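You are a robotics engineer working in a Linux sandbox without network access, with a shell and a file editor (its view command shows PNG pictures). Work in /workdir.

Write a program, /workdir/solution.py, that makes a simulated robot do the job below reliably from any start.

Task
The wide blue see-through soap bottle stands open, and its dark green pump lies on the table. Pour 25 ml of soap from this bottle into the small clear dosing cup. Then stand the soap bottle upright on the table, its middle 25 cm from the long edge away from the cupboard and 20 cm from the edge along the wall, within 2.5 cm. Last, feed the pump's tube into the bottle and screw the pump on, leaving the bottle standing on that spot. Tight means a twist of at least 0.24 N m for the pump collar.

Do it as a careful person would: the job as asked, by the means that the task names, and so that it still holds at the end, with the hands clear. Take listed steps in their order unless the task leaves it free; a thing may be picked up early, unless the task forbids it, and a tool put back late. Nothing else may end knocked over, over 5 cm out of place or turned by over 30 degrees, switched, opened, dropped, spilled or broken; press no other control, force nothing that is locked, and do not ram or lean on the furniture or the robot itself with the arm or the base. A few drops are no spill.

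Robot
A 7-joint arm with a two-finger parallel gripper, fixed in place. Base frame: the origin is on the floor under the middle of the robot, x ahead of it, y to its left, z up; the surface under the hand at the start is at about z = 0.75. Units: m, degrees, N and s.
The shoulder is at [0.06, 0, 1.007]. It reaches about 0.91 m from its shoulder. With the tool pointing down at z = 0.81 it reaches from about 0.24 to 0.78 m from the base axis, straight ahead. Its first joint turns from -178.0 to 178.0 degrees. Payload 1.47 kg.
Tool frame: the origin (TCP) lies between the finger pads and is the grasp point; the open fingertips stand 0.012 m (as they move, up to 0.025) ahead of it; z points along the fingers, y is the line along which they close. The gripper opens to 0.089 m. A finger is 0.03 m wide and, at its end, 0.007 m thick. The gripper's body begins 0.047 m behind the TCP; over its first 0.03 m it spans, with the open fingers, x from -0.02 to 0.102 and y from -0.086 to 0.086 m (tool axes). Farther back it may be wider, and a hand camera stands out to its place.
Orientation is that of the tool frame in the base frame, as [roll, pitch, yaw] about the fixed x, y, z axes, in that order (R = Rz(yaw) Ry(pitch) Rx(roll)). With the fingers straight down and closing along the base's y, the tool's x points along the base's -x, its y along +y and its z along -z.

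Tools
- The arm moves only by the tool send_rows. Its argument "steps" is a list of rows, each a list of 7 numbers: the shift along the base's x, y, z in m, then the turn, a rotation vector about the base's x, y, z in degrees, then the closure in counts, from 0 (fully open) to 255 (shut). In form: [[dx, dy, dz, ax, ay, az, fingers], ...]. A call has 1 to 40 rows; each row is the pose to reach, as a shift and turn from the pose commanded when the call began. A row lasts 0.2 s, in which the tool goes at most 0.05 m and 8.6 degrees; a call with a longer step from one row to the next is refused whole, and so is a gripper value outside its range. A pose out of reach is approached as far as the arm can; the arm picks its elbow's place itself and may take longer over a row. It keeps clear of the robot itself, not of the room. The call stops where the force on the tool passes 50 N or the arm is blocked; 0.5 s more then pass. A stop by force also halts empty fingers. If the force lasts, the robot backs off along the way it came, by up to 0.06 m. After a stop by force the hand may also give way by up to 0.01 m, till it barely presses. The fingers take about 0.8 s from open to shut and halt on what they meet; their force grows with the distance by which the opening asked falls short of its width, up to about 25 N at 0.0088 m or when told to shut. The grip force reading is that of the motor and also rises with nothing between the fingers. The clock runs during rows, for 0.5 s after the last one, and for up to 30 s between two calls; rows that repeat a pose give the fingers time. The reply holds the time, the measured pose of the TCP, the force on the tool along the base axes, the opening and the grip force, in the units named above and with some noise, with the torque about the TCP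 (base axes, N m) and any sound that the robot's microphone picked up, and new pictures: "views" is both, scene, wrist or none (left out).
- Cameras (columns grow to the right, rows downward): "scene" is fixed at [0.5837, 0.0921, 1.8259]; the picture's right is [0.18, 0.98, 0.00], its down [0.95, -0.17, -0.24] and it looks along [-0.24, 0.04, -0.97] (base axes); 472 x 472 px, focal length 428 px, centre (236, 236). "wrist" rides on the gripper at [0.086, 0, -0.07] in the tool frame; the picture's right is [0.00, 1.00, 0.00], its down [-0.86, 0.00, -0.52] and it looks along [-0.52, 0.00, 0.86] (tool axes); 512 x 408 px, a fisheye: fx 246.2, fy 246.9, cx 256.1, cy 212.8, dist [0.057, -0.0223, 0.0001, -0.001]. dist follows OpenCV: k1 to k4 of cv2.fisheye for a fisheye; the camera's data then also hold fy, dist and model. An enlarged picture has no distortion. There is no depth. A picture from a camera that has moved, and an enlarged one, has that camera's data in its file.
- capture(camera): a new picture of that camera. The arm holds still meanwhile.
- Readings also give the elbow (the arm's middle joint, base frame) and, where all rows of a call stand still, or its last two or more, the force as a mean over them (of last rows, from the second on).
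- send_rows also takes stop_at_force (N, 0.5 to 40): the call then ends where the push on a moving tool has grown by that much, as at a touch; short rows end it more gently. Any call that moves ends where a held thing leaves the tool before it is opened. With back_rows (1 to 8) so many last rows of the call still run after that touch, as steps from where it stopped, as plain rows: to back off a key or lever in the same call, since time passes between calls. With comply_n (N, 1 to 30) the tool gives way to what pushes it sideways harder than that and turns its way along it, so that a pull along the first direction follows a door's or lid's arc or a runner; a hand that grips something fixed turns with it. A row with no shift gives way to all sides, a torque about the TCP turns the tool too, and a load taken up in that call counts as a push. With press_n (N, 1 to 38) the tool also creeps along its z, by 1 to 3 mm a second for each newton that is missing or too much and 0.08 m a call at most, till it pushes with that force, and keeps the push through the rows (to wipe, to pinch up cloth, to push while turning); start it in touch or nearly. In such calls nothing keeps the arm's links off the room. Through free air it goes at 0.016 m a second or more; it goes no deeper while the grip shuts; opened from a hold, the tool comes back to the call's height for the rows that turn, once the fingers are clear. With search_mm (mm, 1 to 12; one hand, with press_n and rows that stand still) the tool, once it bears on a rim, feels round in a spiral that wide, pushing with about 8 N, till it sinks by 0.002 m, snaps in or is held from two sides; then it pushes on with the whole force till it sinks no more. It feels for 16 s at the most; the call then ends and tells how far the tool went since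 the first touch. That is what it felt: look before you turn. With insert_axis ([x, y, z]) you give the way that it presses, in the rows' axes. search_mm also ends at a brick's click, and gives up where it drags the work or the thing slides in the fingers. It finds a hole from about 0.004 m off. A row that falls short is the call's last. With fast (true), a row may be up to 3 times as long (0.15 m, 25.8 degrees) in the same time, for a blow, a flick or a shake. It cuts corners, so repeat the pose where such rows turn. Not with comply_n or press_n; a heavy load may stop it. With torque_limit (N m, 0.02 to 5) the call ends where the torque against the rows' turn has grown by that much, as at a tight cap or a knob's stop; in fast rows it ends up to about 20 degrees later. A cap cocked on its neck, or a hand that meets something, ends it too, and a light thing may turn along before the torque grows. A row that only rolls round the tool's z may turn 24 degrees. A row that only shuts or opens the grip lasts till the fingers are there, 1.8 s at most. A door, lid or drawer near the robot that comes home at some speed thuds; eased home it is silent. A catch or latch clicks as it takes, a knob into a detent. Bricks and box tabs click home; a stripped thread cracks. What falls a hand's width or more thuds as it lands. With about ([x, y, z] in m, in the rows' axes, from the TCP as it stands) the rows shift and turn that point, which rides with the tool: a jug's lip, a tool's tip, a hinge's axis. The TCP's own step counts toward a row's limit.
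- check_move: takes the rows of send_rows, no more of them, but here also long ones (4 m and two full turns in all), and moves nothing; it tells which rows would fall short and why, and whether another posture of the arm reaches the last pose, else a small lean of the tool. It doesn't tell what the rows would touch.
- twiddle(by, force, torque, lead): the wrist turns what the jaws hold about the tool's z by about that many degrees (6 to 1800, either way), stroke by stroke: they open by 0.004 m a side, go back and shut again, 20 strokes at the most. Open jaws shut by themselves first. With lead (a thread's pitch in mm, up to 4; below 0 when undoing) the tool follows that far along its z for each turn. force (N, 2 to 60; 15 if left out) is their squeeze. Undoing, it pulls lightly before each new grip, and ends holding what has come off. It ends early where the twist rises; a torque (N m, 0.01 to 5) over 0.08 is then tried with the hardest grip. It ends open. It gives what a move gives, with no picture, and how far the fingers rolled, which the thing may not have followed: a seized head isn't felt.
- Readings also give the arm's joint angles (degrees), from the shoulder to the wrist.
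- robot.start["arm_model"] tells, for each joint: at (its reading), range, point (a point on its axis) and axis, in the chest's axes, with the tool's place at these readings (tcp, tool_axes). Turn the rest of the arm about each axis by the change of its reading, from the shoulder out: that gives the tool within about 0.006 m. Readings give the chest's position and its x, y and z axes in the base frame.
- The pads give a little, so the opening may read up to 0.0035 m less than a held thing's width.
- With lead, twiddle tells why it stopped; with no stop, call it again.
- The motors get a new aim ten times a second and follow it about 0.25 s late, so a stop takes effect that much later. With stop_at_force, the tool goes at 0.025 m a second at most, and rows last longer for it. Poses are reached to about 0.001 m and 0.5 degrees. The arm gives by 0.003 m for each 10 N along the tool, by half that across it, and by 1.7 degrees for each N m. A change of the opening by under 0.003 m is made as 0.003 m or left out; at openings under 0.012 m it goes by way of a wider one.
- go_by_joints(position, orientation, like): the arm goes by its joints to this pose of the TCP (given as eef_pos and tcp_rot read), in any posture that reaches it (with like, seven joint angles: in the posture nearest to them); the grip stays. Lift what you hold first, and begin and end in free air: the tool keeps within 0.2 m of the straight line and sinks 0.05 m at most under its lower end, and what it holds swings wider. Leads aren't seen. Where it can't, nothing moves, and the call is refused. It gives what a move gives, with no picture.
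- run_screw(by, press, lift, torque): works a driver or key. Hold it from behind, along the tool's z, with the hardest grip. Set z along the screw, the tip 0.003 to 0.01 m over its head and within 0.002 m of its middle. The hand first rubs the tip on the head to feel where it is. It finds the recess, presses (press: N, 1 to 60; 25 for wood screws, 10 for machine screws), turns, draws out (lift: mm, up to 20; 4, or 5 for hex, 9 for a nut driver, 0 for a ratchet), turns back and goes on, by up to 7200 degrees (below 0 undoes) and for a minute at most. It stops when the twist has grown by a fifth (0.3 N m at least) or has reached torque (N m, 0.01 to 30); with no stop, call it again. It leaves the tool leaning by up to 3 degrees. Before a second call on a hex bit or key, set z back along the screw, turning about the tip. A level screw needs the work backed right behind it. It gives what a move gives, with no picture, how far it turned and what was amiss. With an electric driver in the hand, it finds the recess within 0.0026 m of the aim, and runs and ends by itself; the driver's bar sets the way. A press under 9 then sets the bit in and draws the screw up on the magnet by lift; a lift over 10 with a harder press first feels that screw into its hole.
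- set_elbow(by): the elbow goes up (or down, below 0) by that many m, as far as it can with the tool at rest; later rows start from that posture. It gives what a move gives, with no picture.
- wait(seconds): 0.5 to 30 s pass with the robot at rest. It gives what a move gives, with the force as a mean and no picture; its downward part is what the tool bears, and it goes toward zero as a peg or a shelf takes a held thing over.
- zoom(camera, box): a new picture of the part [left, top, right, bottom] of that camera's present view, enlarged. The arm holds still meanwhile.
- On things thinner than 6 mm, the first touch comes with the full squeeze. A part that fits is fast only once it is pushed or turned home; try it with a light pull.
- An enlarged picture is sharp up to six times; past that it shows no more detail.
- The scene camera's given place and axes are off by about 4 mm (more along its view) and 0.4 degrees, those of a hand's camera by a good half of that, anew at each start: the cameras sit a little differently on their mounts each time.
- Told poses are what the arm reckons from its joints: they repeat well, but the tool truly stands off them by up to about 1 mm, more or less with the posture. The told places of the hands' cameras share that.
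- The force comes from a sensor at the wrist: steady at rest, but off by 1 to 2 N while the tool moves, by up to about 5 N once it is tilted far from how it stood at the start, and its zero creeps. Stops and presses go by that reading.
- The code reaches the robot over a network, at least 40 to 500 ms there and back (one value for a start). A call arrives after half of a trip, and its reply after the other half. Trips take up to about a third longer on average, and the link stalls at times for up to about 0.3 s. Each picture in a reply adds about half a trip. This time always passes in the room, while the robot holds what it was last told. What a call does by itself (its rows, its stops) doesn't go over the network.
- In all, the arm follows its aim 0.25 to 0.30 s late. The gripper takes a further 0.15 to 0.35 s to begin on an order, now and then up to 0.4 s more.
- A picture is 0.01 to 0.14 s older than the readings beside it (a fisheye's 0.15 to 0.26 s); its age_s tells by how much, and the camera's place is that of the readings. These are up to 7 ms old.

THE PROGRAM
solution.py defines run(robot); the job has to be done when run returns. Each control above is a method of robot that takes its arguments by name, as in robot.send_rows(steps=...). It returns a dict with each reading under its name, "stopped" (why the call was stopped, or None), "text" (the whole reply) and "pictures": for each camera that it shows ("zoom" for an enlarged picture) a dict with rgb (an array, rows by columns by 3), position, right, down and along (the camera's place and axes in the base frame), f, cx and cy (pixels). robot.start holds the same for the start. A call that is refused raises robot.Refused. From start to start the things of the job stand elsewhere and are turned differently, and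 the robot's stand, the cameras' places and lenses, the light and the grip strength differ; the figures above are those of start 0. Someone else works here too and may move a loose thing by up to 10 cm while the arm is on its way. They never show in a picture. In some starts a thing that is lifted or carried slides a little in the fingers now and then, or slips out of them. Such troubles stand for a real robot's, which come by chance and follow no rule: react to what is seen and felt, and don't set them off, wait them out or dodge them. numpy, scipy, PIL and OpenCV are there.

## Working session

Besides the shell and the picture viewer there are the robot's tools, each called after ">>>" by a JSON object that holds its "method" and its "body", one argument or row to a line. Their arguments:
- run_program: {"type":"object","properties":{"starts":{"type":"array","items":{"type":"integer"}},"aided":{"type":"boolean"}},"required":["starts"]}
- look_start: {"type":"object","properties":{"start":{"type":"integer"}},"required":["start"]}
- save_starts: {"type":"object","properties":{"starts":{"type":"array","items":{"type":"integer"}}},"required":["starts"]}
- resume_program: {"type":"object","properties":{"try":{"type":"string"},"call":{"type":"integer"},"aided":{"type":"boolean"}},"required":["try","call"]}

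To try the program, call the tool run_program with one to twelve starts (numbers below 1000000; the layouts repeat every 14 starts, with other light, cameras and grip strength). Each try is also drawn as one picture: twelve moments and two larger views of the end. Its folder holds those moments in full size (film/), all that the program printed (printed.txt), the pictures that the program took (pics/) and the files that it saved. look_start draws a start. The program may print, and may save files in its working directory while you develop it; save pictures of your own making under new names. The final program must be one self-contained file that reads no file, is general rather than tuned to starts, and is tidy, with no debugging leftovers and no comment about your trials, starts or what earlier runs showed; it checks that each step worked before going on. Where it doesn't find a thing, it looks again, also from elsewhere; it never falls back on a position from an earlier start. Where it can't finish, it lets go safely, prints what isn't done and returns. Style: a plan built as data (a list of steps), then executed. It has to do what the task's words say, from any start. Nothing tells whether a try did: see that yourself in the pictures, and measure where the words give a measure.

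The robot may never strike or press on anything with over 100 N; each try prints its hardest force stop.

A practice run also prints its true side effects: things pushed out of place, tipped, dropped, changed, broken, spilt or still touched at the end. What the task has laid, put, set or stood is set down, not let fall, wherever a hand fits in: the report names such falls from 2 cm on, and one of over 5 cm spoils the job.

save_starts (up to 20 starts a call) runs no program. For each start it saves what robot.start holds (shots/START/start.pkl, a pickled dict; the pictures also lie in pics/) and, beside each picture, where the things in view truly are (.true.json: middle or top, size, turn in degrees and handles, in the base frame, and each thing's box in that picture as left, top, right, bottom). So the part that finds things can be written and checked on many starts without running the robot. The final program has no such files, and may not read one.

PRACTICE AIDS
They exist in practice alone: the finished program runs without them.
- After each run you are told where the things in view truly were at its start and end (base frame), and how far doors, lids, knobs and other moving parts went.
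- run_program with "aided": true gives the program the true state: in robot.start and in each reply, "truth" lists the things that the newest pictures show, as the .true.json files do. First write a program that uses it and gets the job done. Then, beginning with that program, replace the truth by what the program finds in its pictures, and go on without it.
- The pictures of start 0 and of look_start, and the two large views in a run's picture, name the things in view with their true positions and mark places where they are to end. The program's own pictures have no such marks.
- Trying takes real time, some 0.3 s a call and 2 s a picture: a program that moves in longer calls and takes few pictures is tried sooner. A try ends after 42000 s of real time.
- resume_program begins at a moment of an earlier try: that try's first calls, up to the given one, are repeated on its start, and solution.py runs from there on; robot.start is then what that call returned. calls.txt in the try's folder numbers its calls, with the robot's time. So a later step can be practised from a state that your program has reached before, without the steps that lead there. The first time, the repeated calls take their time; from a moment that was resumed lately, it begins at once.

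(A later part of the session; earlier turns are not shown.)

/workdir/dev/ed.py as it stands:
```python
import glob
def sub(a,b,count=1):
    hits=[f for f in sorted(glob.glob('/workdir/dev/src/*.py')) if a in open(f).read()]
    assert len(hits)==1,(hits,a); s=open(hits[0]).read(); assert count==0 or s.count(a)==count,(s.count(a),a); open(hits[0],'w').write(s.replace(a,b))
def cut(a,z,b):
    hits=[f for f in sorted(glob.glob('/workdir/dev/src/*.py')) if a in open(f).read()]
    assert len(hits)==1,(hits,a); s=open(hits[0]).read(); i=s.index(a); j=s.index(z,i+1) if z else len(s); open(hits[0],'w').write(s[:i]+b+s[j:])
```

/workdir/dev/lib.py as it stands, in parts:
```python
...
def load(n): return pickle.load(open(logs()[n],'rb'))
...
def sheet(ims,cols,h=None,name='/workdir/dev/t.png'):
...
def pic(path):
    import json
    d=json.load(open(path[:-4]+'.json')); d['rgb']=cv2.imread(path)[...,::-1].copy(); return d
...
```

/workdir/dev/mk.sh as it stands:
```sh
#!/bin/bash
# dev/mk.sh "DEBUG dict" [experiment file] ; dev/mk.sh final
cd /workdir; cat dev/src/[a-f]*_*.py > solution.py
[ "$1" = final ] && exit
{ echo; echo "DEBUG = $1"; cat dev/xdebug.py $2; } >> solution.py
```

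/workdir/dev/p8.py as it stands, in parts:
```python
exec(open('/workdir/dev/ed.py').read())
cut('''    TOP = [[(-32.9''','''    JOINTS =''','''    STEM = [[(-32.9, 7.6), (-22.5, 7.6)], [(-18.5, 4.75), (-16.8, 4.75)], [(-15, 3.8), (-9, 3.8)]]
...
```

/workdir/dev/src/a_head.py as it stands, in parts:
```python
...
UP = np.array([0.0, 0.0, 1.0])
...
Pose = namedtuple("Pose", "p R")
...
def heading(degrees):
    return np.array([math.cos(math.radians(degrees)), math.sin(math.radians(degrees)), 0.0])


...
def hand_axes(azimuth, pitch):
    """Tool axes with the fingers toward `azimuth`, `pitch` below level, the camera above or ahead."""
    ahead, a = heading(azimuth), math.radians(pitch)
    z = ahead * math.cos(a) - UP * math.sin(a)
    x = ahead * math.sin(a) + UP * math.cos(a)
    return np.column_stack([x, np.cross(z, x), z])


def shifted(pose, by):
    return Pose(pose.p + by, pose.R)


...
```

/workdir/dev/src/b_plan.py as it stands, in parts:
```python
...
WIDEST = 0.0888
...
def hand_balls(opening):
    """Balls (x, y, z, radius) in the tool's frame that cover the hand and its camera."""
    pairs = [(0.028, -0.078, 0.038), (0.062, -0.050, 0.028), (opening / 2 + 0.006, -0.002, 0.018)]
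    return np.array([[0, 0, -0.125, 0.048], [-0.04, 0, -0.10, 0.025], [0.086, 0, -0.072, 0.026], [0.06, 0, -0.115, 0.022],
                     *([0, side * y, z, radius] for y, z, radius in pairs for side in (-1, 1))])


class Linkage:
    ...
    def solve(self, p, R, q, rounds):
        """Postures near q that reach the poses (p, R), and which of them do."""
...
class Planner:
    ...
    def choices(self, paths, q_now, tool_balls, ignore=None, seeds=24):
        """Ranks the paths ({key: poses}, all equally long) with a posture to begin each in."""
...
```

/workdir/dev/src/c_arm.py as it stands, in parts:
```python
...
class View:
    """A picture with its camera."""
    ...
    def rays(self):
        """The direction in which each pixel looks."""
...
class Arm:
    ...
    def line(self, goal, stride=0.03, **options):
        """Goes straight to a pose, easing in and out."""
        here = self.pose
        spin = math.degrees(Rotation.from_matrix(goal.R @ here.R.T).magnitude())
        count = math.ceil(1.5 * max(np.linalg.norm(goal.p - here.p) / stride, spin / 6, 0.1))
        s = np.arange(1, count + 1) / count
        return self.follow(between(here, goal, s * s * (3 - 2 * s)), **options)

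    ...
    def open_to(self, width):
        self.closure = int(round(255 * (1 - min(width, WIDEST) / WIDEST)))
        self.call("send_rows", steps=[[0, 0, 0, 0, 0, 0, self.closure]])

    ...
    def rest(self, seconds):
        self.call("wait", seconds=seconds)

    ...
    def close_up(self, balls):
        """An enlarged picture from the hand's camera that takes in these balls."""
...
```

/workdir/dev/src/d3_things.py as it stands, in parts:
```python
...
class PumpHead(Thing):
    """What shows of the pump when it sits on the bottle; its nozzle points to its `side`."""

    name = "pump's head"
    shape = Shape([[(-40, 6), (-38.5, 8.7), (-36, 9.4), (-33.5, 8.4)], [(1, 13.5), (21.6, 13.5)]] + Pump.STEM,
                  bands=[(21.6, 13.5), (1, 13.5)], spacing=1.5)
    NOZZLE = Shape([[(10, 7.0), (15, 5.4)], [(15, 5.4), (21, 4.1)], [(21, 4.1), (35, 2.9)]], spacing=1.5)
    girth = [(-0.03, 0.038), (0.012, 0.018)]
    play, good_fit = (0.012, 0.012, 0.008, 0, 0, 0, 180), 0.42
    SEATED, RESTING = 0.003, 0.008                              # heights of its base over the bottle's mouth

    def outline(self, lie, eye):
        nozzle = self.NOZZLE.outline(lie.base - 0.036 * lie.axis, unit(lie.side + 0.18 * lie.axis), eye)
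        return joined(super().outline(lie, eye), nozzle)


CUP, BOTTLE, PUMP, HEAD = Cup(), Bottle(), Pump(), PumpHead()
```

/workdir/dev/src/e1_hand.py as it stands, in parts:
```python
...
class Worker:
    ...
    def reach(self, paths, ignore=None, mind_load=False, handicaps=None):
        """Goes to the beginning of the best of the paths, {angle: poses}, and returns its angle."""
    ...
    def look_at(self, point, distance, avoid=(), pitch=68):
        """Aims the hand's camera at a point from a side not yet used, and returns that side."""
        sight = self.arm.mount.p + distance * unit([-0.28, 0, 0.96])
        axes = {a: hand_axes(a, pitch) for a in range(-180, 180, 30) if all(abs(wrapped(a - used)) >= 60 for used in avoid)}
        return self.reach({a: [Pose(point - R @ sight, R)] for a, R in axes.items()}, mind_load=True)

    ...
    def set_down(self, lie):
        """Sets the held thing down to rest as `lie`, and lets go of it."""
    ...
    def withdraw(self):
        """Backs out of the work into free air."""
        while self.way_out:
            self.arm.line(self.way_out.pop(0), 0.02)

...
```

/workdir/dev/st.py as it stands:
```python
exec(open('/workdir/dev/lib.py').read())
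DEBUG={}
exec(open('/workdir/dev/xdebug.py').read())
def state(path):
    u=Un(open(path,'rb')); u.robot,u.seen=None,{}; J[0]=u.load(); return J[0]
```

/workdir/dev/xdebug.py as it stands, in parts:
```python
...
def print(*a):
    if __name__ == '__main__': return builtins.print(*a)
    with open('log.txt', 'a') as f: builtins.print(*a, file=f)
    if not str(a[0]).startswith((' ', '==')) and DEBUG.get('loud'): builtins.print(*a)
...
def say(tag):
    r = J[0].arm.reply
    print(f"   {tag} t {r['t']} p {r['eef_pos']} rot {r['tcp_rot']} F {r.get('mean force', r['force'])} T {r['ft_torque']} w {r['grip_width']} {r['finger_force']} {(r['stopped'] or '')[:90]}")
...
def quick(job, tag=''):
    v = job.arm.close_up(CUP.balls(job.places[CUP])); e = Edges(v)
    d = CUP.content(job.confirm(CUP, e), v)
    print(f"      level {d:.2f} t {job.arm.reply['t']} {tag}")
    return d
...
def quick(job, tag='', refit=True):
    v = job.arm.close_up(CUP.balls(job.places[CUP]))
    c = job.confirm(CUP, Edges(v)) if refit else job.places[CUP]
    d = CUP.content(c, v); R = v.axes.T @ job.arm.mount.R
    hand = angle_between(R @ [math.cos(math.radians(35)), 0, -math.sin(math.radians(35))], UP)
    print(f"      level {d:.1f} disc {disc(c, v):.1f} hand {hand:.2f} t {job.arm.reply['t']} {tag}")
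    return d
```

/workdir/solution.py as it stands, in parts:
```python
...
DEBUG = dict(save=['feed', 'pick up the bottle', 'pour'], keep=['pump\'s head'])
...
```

```bash
cd /workdir; sed -n '/== pick up the bottle/,/dose 0.0/p' runs/043_start29/log.txt | cut -c1-190 | head -40; awk '$2>75 && $2<135' runs/043_start29/calls.txt | cut -c1-60 | tr '\n' ';'; ls runs/043_start29/film
```

```text
== pick up the bottle t 62.0
      fit soap bottle s 0.66 moved [ 1.1  0.6 -0.6] err [-0.3  1.9 -1.8] 0.8s
      fit soap bottle s 0.71 moved [0.7 0.4 1. ] err [ 0.4  2.3 -0.9] 0.8s
      fit soap bottle s 0.70 moved [-0.5 -1.1  0.3] err [-0.1  1.2 -0.5] 0.6s
      fit soap bottle s 0.68 moved [ 0.9  0.7 -2. ] err [ 0.4  2.5 -3.1] grip [ 44.    0.1 -27.6] th 126.1 y 0.3 [-0.6  0.3 -0.8] 1.1s
      fit soap bottle s 0.68 moved [ 0.  0. -0.] err [ 0.4  2.5 -3.1] grip [ 44.    0.1 -27.6] th 126.1 y 0.3 [-0.6  0.3 -0.8] 1.0s
   saved 82.1
== pour the dose into the cup t 82.1
pour the dose into the cup: a move did not arrive: the held thing left the tool; the commanded pose is now the measured one
the soap bottle slipped out of the fingers
   saved 88.8
== find the soap bottle t 88.8
      fit soap bottle s 0.75 moved [-7.   0.2 -1.6] err [ 0.   2.2 -1.6] 0.7s
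== pick up the bottle t 100.1
      fit soap bottle s 0.68 moved [-0.1  0.4 -0. ] err [-0.1  2.6 -1.7] 0.8s
      fit soap bottle s 0.70 moved [ 1.1 -0.2  0.5] err [ 1.   2.4 -1.2] 0.8s
      fit soap bottle s 0.81 moved [-0.5 -0.7  0.9] err [ 0.6  1.7 -0.3] 0.8s
      fit soap bottle s 0.72 moved [ 0.1  0.7 -2.2] err [-0.2  2.3 -2.7] grip [ 44.8  -0.1 -26.6] th 125.1 y 0.5 [-0.6  0.3 -0.8] 1.3s
      fit soap bottle s 0.72 moved [ 0. -0. -0.] err [-0.1  2.3 -2.7] grip [ 44.7  -0.  -26.6] th 125.1 y 0.5 [-0.5  0.3 -0.8] 1.0s
   saved 127.6
== pour the dose into the cup t 127.6
      fit dosing cup s 0.98 moved [-0.4 -0.  -1.1] err [-0.4  0.8 -1.1] 0.2s
      fit soap bottle s 0.69 moved [-0.9  0.3  0.2] err [-0.9  0.9 -2.4] grip [ 44.1   0.6 -26.9] th 125.2 y 0.3 [-0.6  0.3 -0.8] 1.4s
      fit soap bottle s 0.69 moved [-0.  0. -0.] err [-0.9  0.9 -2.5] grip [ 44.1   0.6 -26.9] th 125.2 y 0.4 [-0.5  0.3 -0.8] 1.2s
      fit dosing cup s 0.88 moved [-0.4  0.1  0.4] err [-0.7  0.9 -0.6] 0.2s
      fit soap bottle s 0.72 moved [ 0.2 -0.1  0.2] err [-1.1  1.2 -2.2] grip [ 44.3   0.5 -27.1] th 124.7 y 0.2 [-0.5  0.2 -0.8] 1.3s
      fit soap bottle s 0.71 moved [-0. -0. -0.] err [-1.1  1.2 -2.2] grip [ 44.3   0.6 -27.1] th 124.8 y 0.3 [-0.6  0.2 -0.8] 1.0s
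      fit dosing cup s 0.83 moved [ 0.1 -0.4  0. ] err [-0.7  0.5 -0.6] 0.2s
      fit soap bottle s 0.67 moved [-0.4  0.3 -0.2] err [-0.7  1.8 -2.1] grip [ 43.9   0.7 -26.8] th 125.1 y 0.3 [-0.6  0.2 -0.8] 1.2s
      fit soap bottle s 0.67 moved [ 0. -0.  0.] err [-0.7  1.8 -2. ] grip [ 43.9   0.7 -26.9] th 125.1 y 0.3 [-0.5  0.3 -0.8] 1.1s
      fit dosing cup s 0.77 moved [-0.3  0.3 -0.2] err [-1.   0.8 -0.8] 0.2s
      dose 0.0 t 149.3 tilt 76.9
50 76.4 s send_rows;51 78.5 s send_rows;52 78.7 s zoom;53 82.1 s wait;54 84.3 s go_by_joints;55 85.9 s wait;56 87.6 s send_rows;57 88.8 s wait;58 90.5 s go_by_joints;59 90.6 s capture;60 90.9 s capture;61 94.2 s go_by_joints;62 97.4 s go_by_joints;63 97.6 s capture;64 97.8 s capture;65 100.1 s go_by_joints;66 100.3 s zoom;67 102.8 s send_rows;68 105.6 s go_by_joints;69 108.3 s go_by_joints;70 111.0 s go_by_joints;71 111.2 s zoom;72 114.5 s send_rows;73 114.6 s zoom;74 117.2 s send_rows;75 118.7 s send_rows;76 118.9 s zoom;77 121.8 s send_rows;78 123.9 s send_rows;79 124.0 s zoom;80 127.6 s wait;81 130.6 s go_by_joints;82 132.8 s go_by_joints;00_0s.png
01_14s.png
02_39s.png
03_76s.png
04_97s.png
05_117s.png
06_149s.png
07_195s.png
08_245s.png
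09_342s.png
10_426s.png
11_528s.png
```

View /workdir/runs/043_start29/film.png

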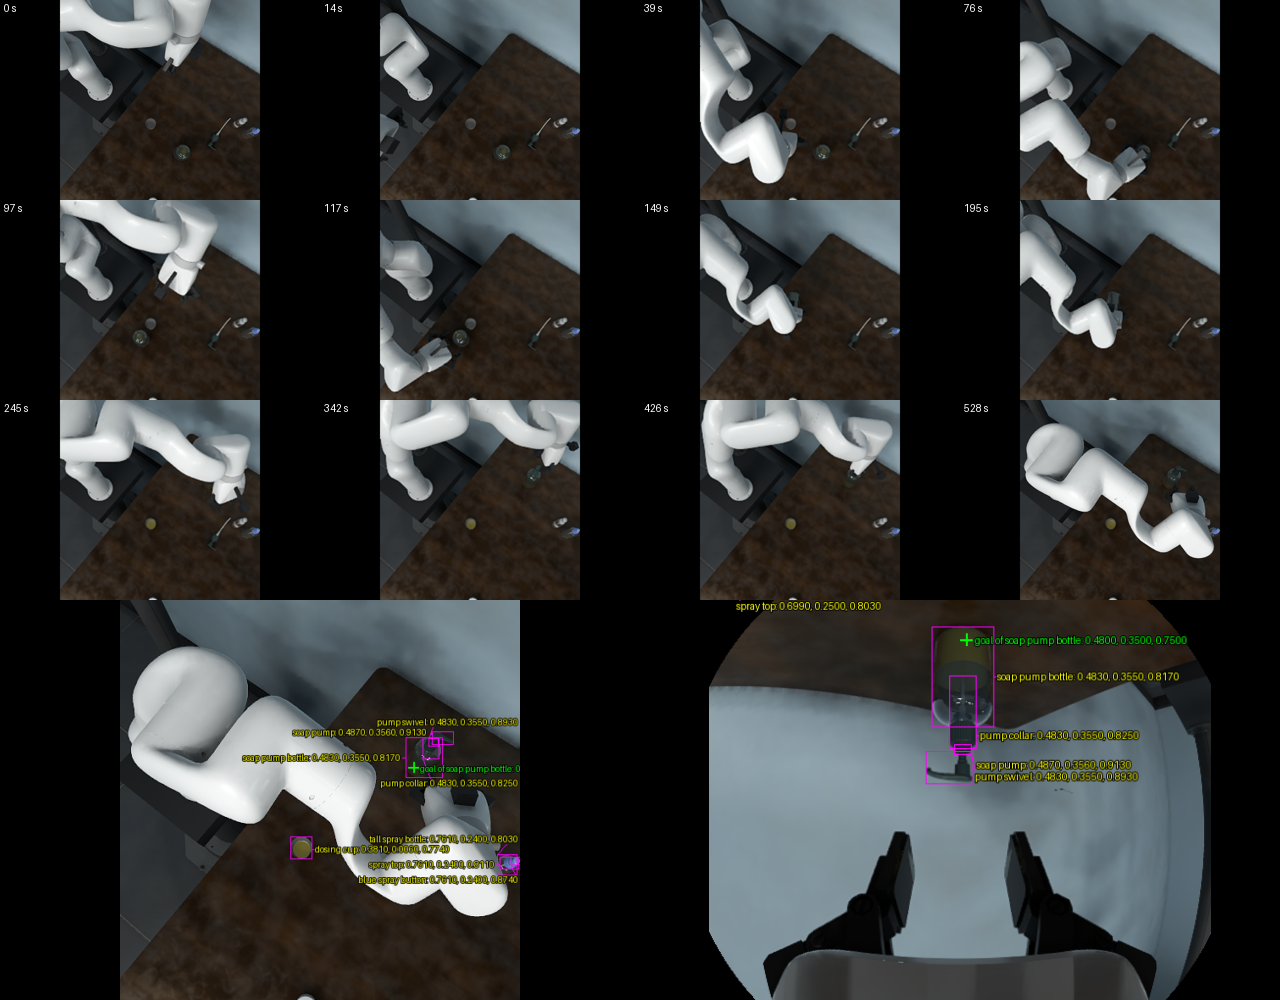

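```bash
cd /workdir; cat > /tmp/e.py <<'EOF'
exec(open('/workdir/dev/ed.py').read())
sub("SEATED, RESTING = 0.003, 0.008  ","SEATED, RESTING = 0.0025, 0.007 ")
EOF
python3 /tmp/e.py; ls runs/043_start28/pics/*wrist.png | head -11 | tr '\n' ' '; ls runs/043_start28/*.pkl | grep state; grep -n wait runs/043_start28/calls.txt | awk '$2<215' | tr '\n' ';'; cat > dev/v44.py <<'EOF'
exec(open('/workdir/dev/lib.py').read())
fs=sorted(glob.glob('/workdir/runs/043_start28/pics/*wrist.png'))
sheet([cv2.imread(fs[i])[...,::-1] for i in (4,9)],2,700)
EOF
python3 dev/v44.py; grep -rh "kitchen scale" shots/0/pics/*.true.json shots/*/pics/*.true.json | head -3; python3 - <<'EOF'
import json,glob
for f in glob.glob('/workdir/shots/*/pics/*.true.json'):
    d=json.load(open(f)); L=d if isinstance(d,list) else d.get('things',d)
    for t in L:
        if 'scale' in str(t.get('name')): print(f[-40:],str(t)[:260])
EOF
```

```text
runs/043_start28/pics/000_wrist.png runs/043_start28/pics/002_wrist.png runs/043_start28/pics/005_wrist.png runs/043_start28/pics/011_wrist.png runs/043_start28/pics/016_wrist.png runs/043_start28/pics/021_wrist.png runs/043_start28/pics/023_wrist.png runs/043_start28/pics/026_wrist.png runs/043_start28/pics/028_wrist.png runs/043_start28/pics/031_wrist.png runs/043_start28/pics/053_wrist.png runs/043_start28/state_101.7.pkl
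runs/043_start28/state_198.6.pkl
runs/043_start28/state_294.7.pkl
56:56 101.7 s wait;72:72 131.5 s wait;76:76 138.5 s wait;80:80 145.3 s wait;84:84 152.5 s wait;88:88 159.4 s wait;92:92 166.5 s wait;96:96 173.3 s wait;110:110 188.6 s wait;112:112 193.0 s wait;116:116 198.6 s wait;
```

View /workdir/dev/t.png

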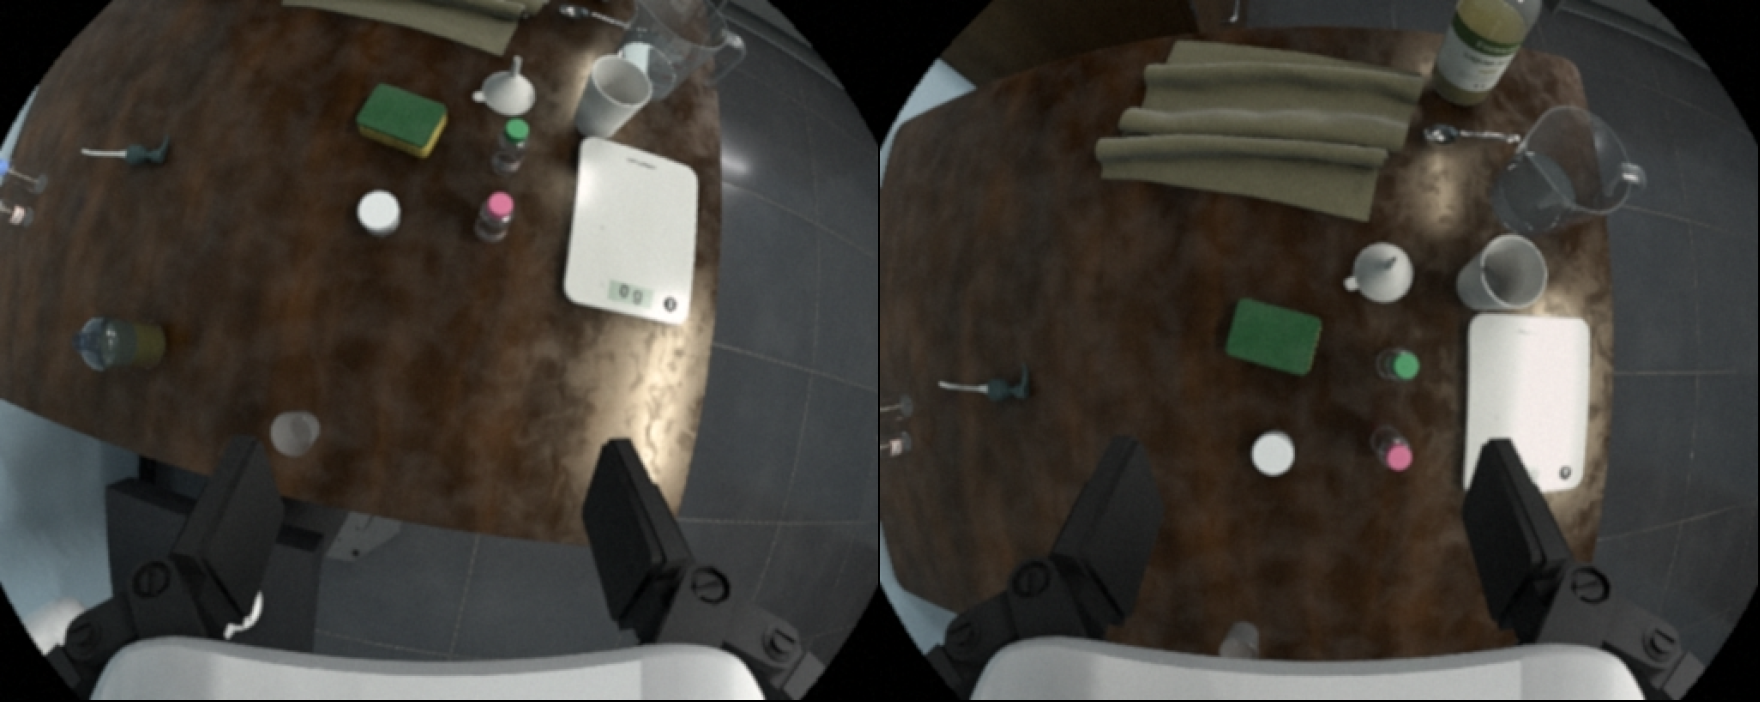

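```bash
cd /workdir; cat > dev/v44.py <<'EOF'
exec(open('/workdir/dev/lib.py').read())
v=View(pic('/workdir/runs/043_start28/pics/016_wrist.png')); r=v.rays()
for u,w in ((635,215),(630,292)):
    d=r[int(w*408/700),int(u*408/700)]; print(v.position+d*(0.768-v.position[2])/d[2])
EOF
python3 dev/v44.py; cat > dev/x7.py <<'EOF'
def experiment(job):
    arm = job.arm; DEBUG['fits'] = 0
    job.set_down(job.first_places[BOTTLE]); job.withdraw()
    base = job.places[CUP].base
    for pitch in (68, 135):
        job.look_at(base + 0.02 * UP, 0.2, pitch=pitch); quick(job, f'pitch {pitch}')
    S = np.array([0.63, -0.425, 0.77])
    def path(a):
        g = Pose(base + 0.044 * UP, hand_axes(a, 55)); s = Pose(S + 0.044 * UP, hand_axes(-50, 55))
        return [shifted(g, 0.12 * UP - 0.04 * heading(a)), shifted(g, 0.05 * UP - 0.02 * heading(a)), g, shifted(g, 0.16 * UP), Pose(np.array([0.45, -0.38, 0.96]), s.R), shifted(s, 0.12 * UP), shifted(s, 0.03 * UP)]
    arm.open_to(WIDEST)
    a = job.reach({a: path(a)[:4] for a in (-60, -45, -30)}, ignore=CUP); P = path(a)
    arm.line(P[1]); arm.line(P[2]); arm.open_to(0.041); say('cup gripped')
    for p in P[3:]: arm.line(p, 0.015); say('carry')
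    arm.line(shifted(arm.pose, -0.06 * UP), 0.01, stop_at_force=3); arm.open_to(WIDEST)
    arm.line(shifted(arm.pose, 0.1 * UP - 0.08 * heading(-50))); arm.rest(3)
    v = arm.close_up(np.array([[0.59, -0.42, 0.78, 0.08]])); cv2.imwrite('scale.png', v.rgb[..., ::-1])
EOF
dev/mk.sh "dict(resume='043_start28')" dev/x7.py
```

```text
[ 0.653  -0.4552  0.768 ]
[ 0.5538 -0.4588  0.768 ]
```

>>> {"method": "resume_program", "body": {
  "try": "043_start28",
  "call": 56,
  "aided": true
}}

```text
start 28: the program crashed; ended at 131 s after 15 calls; force stops 0; side effects: none; picture: runs/044_start28/film.png
truly, at the start (base frame, m): soap pump bottle middle [0.389, 0.142, 0.817], turned 77.0 degrees; dosing cup middle [0.328, -0.102, 0.774], turned 143.0 degrees; table top top [0.7, 0.025, 0.75], turned 0.0 degrees; white spray button middle [0.556, 0.496, 0.859], slid to -0.0 (shut 0.0, open 0.005); spray hood middle [0.556, 0.496, 0.856], turned -25.0 degrees; spray top middle [0.556, 0.496, 0.803], turned -25.0 degrees; blue spray button middle [0.617, 0.486, 0.874], slid to -0.0 (shut 0.0, open 0.005); spray top middle [0.617, 0.486, 0.811], turned 20.0 degrees; slim spray bottle middle [0.556, 0.496, 0.795], turned -25.0 degrees; tall spray bottle middle [0.617, 0.486, 0.803], turned 20.0 degrees
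truly, at the end (base frame, m): soap pump bottle middle [0.391, 0.141, 0.817], turned 78.0 degrees; dosing cup middle [0.328, -0.102, 0.774], turned 143.0 degrees; table top top [0.7, 0.025, 0.75], turned 0.0 degrees; jar lid middle [0.59, -0.15, 0.779], turned 0.0 degrees; travel jar middle [0.59, -0.15, 0.766], turned 0.0 degrees; bottle cap middle [0.6, -0.28, 0.831], turned -85.0 degrees; medium travel bottle middle [0.6, -0.28, 0.793], turned -85.0 degrees; sponge middle [0.72, -0.15, 0.766]
truly, parts that move: white spray button slides from 0 (shut) to 5 (open) mm: -0 at the start, -0 to -0 on the way, -0 at the end; blue spray button slides from 0 (shut) to 5 (open) mm: -0 at the start, -0 to -0 on the way, -0 at the end; soap pump slides from 0 (shut) to 11 (open) mm: -0 at the start, -0 to -0 on the way, -0 at the end; kitchen scale tare button slides from 0 (shut) to 2 (open) mm: -0 at the start, -0 to -0 on the way, -0 at the end
Traceback (most recent call last):
  File "solution.py", line 1447, in run
    if 'experiment' in globals() and not DEBUG.get('stop'): return experiment(job)
                                                                   ~~~~~~~~~~^^^^^
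  File "solution.py", line 1501, in experiment
    a = job.reach({a: path(a)[:4] for a in (-60, -45, -30)}, ignore=CUP); P = path(a)
  File "solution.py", line 817, in reach
    raise Trouble("the arm finds no free way there")
<run_path>.Trouble: the arm finds no free way there
```

>>> {"method": "resume_program", "body": {
  "try": "043_start28",
  "call": 116,
  "aided": true
}}

```text
start 28: the program crashed; ended at 231 s after 17 calls; force stops 0; side effects: none; picture: runs/045_start28/film.png
truly, at the start (base frame, m): soap pump bottle middle [0.389, 0.142, 0.817], turned 77.0 degrees; dosing cup middle [0.328, -0.102, 0.774], turned 143.0 degrees; table top top [0.7, 0.025, 0.75], turned 0.0 degrees; white spray button middle [0.556, 0.496, 0.859], slid to -0.0 (shut 0.0, open 0.005); spray hood middle [0.556, 0.496, 0.856], turned -25.0 degrees; spray top middle [0.556, 0.496, 0.803], turned -25.0 degrees; blue spray button middle [0.617, 0.486, 0.874], slid to -0.0 (shut 0.0, open 0.005); spray top middle [0.617, 0.486, 0.811], turned 20.0 degrees; slim spray bottle middle [0.556, 0.496, 0.795], turned -25.0 degrees; tall spray bottle middle [0.617, 0.486, 0.803], turned 20.0 degrees
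truly, at the end (base frame, m): soap pump bottle middle [0.389, 0.143, 0.817], turned 63.0 degrees; dosing cup middle [0.328, -0.102, 0.774], turned 143.0 degrees; table top top [0.7, 0.025, 0.75], turned 0.0 degrees; jar lid middle [0.59, -0.15, 0.779], turned 0.0 degrees; travel jar middle [0.59, -0.15, 0.766], turned 0.0 degrees; bottle cap middle [0.6, -0.28, 0.831], turned -85.0 degrees; medium travel bottle middle [0.6, -0.28, 0.793], turned -85.0 degrees; sponge middle [0.72, -0.15, 0.766]
truly, parts that move: white spray button slides from 0 (shut) to 5 (open) mm: -0 at the start, -0 to -0 on the way, -0 at the end; blue spray button slides from 0 (shut) to 5 (open) mm: -0 at the start, -0 to -0 on the way, -0 at the end; soap pump slides from 0 (shut) to 11 (open) mm: -0 at the start, -0 to -0 on the way, -0 at the end; pump swivel turns from 0 (shut) to 360 (open) degrees: -0 at the start, -0 to -0 on the way, -0 at the end
Traceback (most recent call last):
  File "solution.py", line 1447, in run
    if 'experiment' in globals() and not DEBUG.get('stop'): return experiment(job)
                                                                   ~~~~~~~~~~^^^^^
  File "solution.py", line 1501, in experiment
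    a = job.reach({a: path(a)[:4] for a in (-60, -45, -30)}, ignore=CUP); P = path(a)
  File "solution.py", line 817, in reach
    raise Trouble("the arm finds no free way there")
<run_path>.Trouble: the arm finds no free way there
```

```bash
cd /workdir; grep -h "level\|gripped\|stop_at" runs/04[45]_start28/log.txt | cut -c1-170; python3 - <<'EOF'
exec(open('/workdir/dev/lib.py').read())
sheet([cv2.imread(f)[...,::-1] for f in sorted(glob.glob('/workdir/runs/04[45]_start28/scale.png'))],2,500)
EOF
```

```text
   send_rows{'stop_at_force': 3.5} t 110.6 p [0.3905, 0.1382, 0.8314] rot [179.7, -54.5, 105.0] F [0.0, -0.2, -1.9] T [-0.02, 0.02, 0.0] w 0.0625 27.3 stopped in row 9: t
      level 0.0 disc 2.6 hand 33.09 t 121.9 pitch 68
      level 0.0 disc 20.3 hand 100.05 t 129.1 pitch 135
   send_rows{'stop_at_force': 3.5} t 211.5 p [0.3895, 0.1386, 0.8312] rot [179.9, -55.7, 90.4] F [0.4, -0.3, -0.9] T [-0.02, 0.09, 0.04] w 0.0625 27.6 stopped in row 9: t
      level 24.1 disc 24.6 hand 33.23 t 222.1 pitch 68
      level 0.0 disc 25.3 hand 99.80 t 228.6 pitch 135Traceback (most recent call last):
  File "<stdin>", line 2, in <module>
  File "<string>", line 30, in sheet
ValueError: max() iterable argument is empty
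```

View /workdir/dev/t.png

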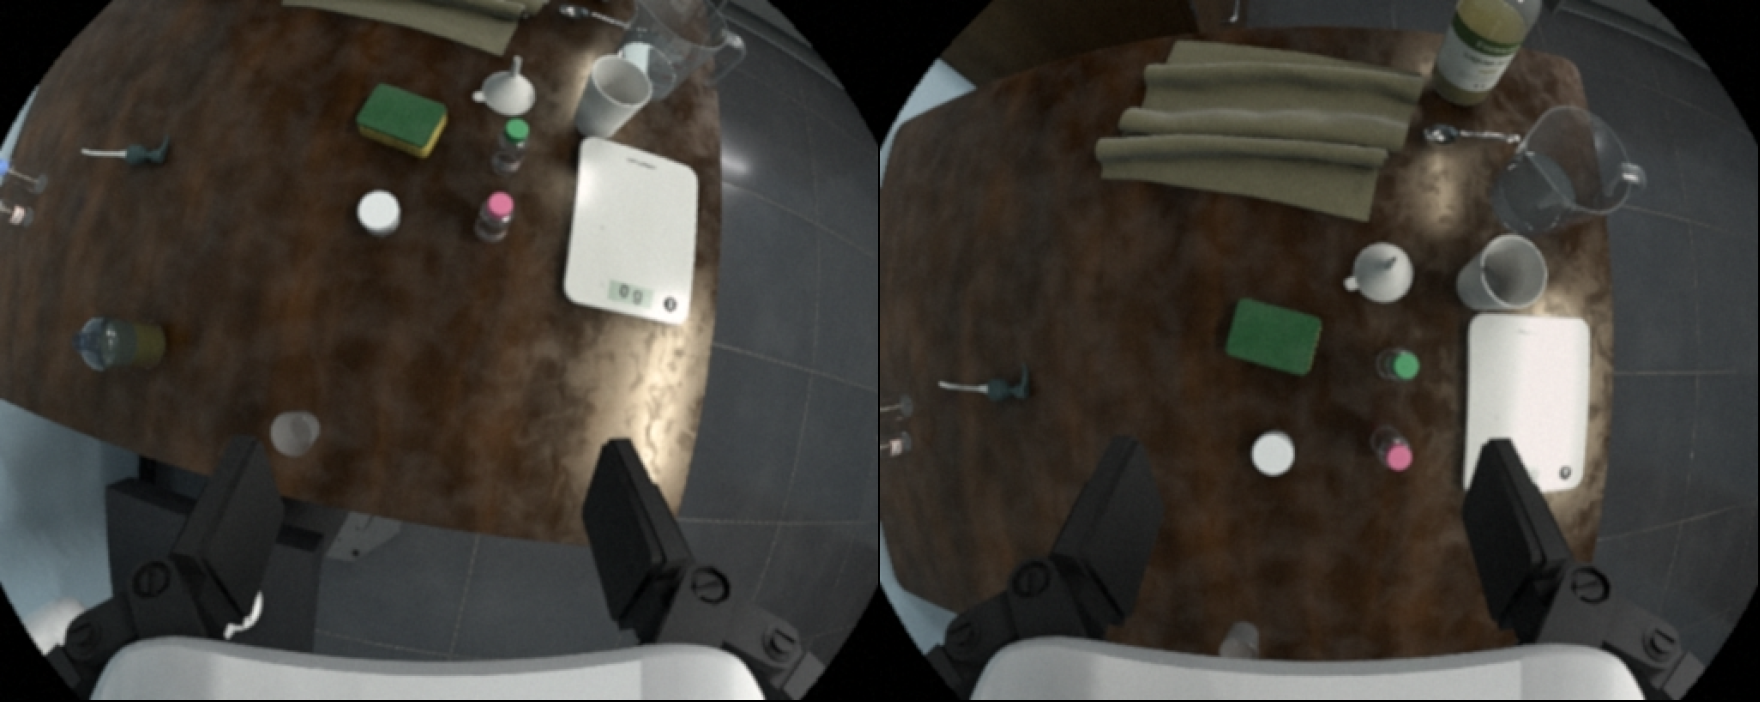

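```bash
cd /workdir; cat > dev/x7.py <<'EOF'
S = np.array([0.62, -0.44, 0.77])
def cup_path(base, a, pitch=68):
    g = Pose(base + 0.044 * UP, hand_axes(a, pitch)); s = Pose(S + 0.044 * UP, hand_axes(a, pitch))
    return [shifted(g, 0.12 * UP), shifted(g, 0.05 * UP), g, shifted(g, 0.12 * UP), Pose(np.array([0.40, -0.28, 0.92]), s.R), Pose(np.array([0.48, -0.42, 0.92]), s.R), shifted(s, 0.09 * UP), shifted(s, 0.04 * UP)]
def experiment(job):
    arm = job.arm; DEBUG['fits'] = 0
    job.set_down(job.first_places[BOTTLE]); job.withdraw()
    base = job.places[CUP].base
    arm.open_to(0.07)
    a = job.reach({a: cup_path(base, a)[:6] for a in (-75, -60, -45, -30)}, ignore=CUP); P = cup_path(base, a)
    arm.line(P[1]); arm.line(P[2]); arm.open_to(0.041); say('cup gripped')
    for p in P[3:]: arm.line(p, 0.015); say('carry')
    arm.line(shifted(arm.pose, -0.06 * UP), 0.01, stop_at_force=3); arm.open_to(WIDEST)
    arm.line(shifted(arm.pose, 0.1 * UP - 0.15 * heading(-20))); arm.rest(3)
    v = arm.close_up(np.array([[0.58, -0.45, 0.78, 0.08]])); cv2.imwrite('scale.png', v.rgb[..., ::-1])
EOF
python3 - <<'EOF'
exec(open('/workdir/dev/st.py').read()); exec(open('/workdir/dev/x7.py').read())
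job=state('/workdir/runs/043_start28/state_198.6.pkl')
for n in (4,6,8):
    c=job.arm.planner.choices({a:cup_path(job.places[CUP].base,a)[:n] for a in (-75,-60,-45,-30)},job.arm.q,hand_balls(0.07),CUP); print(n,sorted({x.key for x in c}))
print(job.arm.linkage.solve(np.array([cup_path(job.places[CUP].base,-45)[-1].p]),np.array([hand_axes(-45,68)]),np.array([[-35,50,0,80,0,20,0.]]),60))
EOF
dev/mk.sh "dict(resume='043_start28')" dev/x7.py
```

```text
4 [-75, -60]
6 []
8 []
(array([[-33.3372,  40.23  ,  -5.4218,  86.5545,   0.8337,  31.5327,   7.5659]]), array([ True]))
```

```bash
cd /workdir && ls dev dev/src && wc -l dev/src/* && cat dev/x7.py && cat dev/mk.sh
```

```text
dev:
base.py
e1.py
e2.py
e3.py
e4.py
e5.py
e6.py
e7.py
e8.py
ed.py
exp_common.py
lib.py
mk.sh
mont.py
p1.py
p2.py
p3.py
p4.py
p5.py
p6.py
p7.py
p8.py
sheet.py
sheet_s0.png
sheet_s1.png
sheet_w0.png
sheet_w1.png
short.sh
src
src_old
st.py
sum.sh
t.png
t1.py
t2.py
v1.py
v10.py
v11.py
v12.py
v13.py
v14.py
v15.py
v16.py
v17.py
v18.py
v19.py
v2.py
v20.py
v21.py
v22.py
v23.py
v24.py
v25.py
v26.py
v27.py
v28.py
v29.py
v3.py
v30.py
v31.py
v32.py
v33.py
v4.py
v40.py
v41.py
v42.py
v43.py
v44.py
v5.py
v6.py
v7.py
v8.py
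v9.py
x1.py
x2.py
x3.py
x4.py
x5.py
x6.py
x7.py
xcommon.py
xdebug.py
zs.py

dev/src:
a_head.py
b_plan.py
c_arm.py
d1_fit.py
d2_survey.py
d3_things.py
e1_hand.py
e2_job.py
f_plan.py
   90 dev/src/a_head.py
  185 dev/src/b_plan.py
  163 dev/src/c_arm.py
  107 dev/src/d1_fit.py
   79 dev/src/d2_survey.py
  145 dev/src/d3_things.py
  224 dev/src/e1_hand.py
  300 dev/src/e2_job.py
   52 dev/src/f_plan.py
 1345 total
S = np.array([0.62, -0.44, 0.77])
def cup_path(base, a, pitch=68):
    g = Pose(base + 0.044 * UP, hand_axes(a, pitch)); s = Pose(S + 0.044 * UP, hand_axes(a, pitch))
    return [shifted(g, 0.12 * UP), shifted(g, 0.05 * UP), g, shifted(g, 0.12 * UP), Pose(np.array([0.40, -0.28, 0.92]), s.R), Pose(np.array([0.48, -0.42, 0.92]), s.R), shifted(s, 0.09 * UP), shifted(s, 0.04 * UP)]
def experiment(job):
    arm = job.arm; DEBUG['fits'] = 0
    job.set_down(job.first_places[BOTTLE]); job.withdraw()
    base = job.places[CUP].base
    arm.open_to(0.07)
    a = job.reach({a: cup_path(base, a)[:6] for a in (-75, -60, -45, -30)}, ignore=CUP); P = cup_path(base, a)
    arm.line(P[1]); arm.line(P[2]); arm.open_to(0.041); say('cup gripped')
    for p in P[3:]: arm.line(p, 0.015); say('carry')
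    arm.line(shifted(arm.pose, -0.06 * UP), 0.01, stop_at_force=3); arm.open_to(WIDEST)
    arm.line(shifted(arm.pose, 0.1 * UP - 0.15 * heading(-20))); arm.rest(3)
    v = arm.close_up(np.array([[0.58, -0.45, 0.78, 0.08]])); cv2.imwrite('scale.png', v.rgb[..., ::-1])
#!/bin/bash
# dev/mk.sh "DEBUG dict" [experiment file] ; dev/mk.sh final
cd /workdir; cat dev/src/[a-f]*_*.py > solution.py
[ "$1" = final ] && exit
{ echo; echo "DEBUG = $1"; cat dev/xdebug.py $2; } >> solution.py
```

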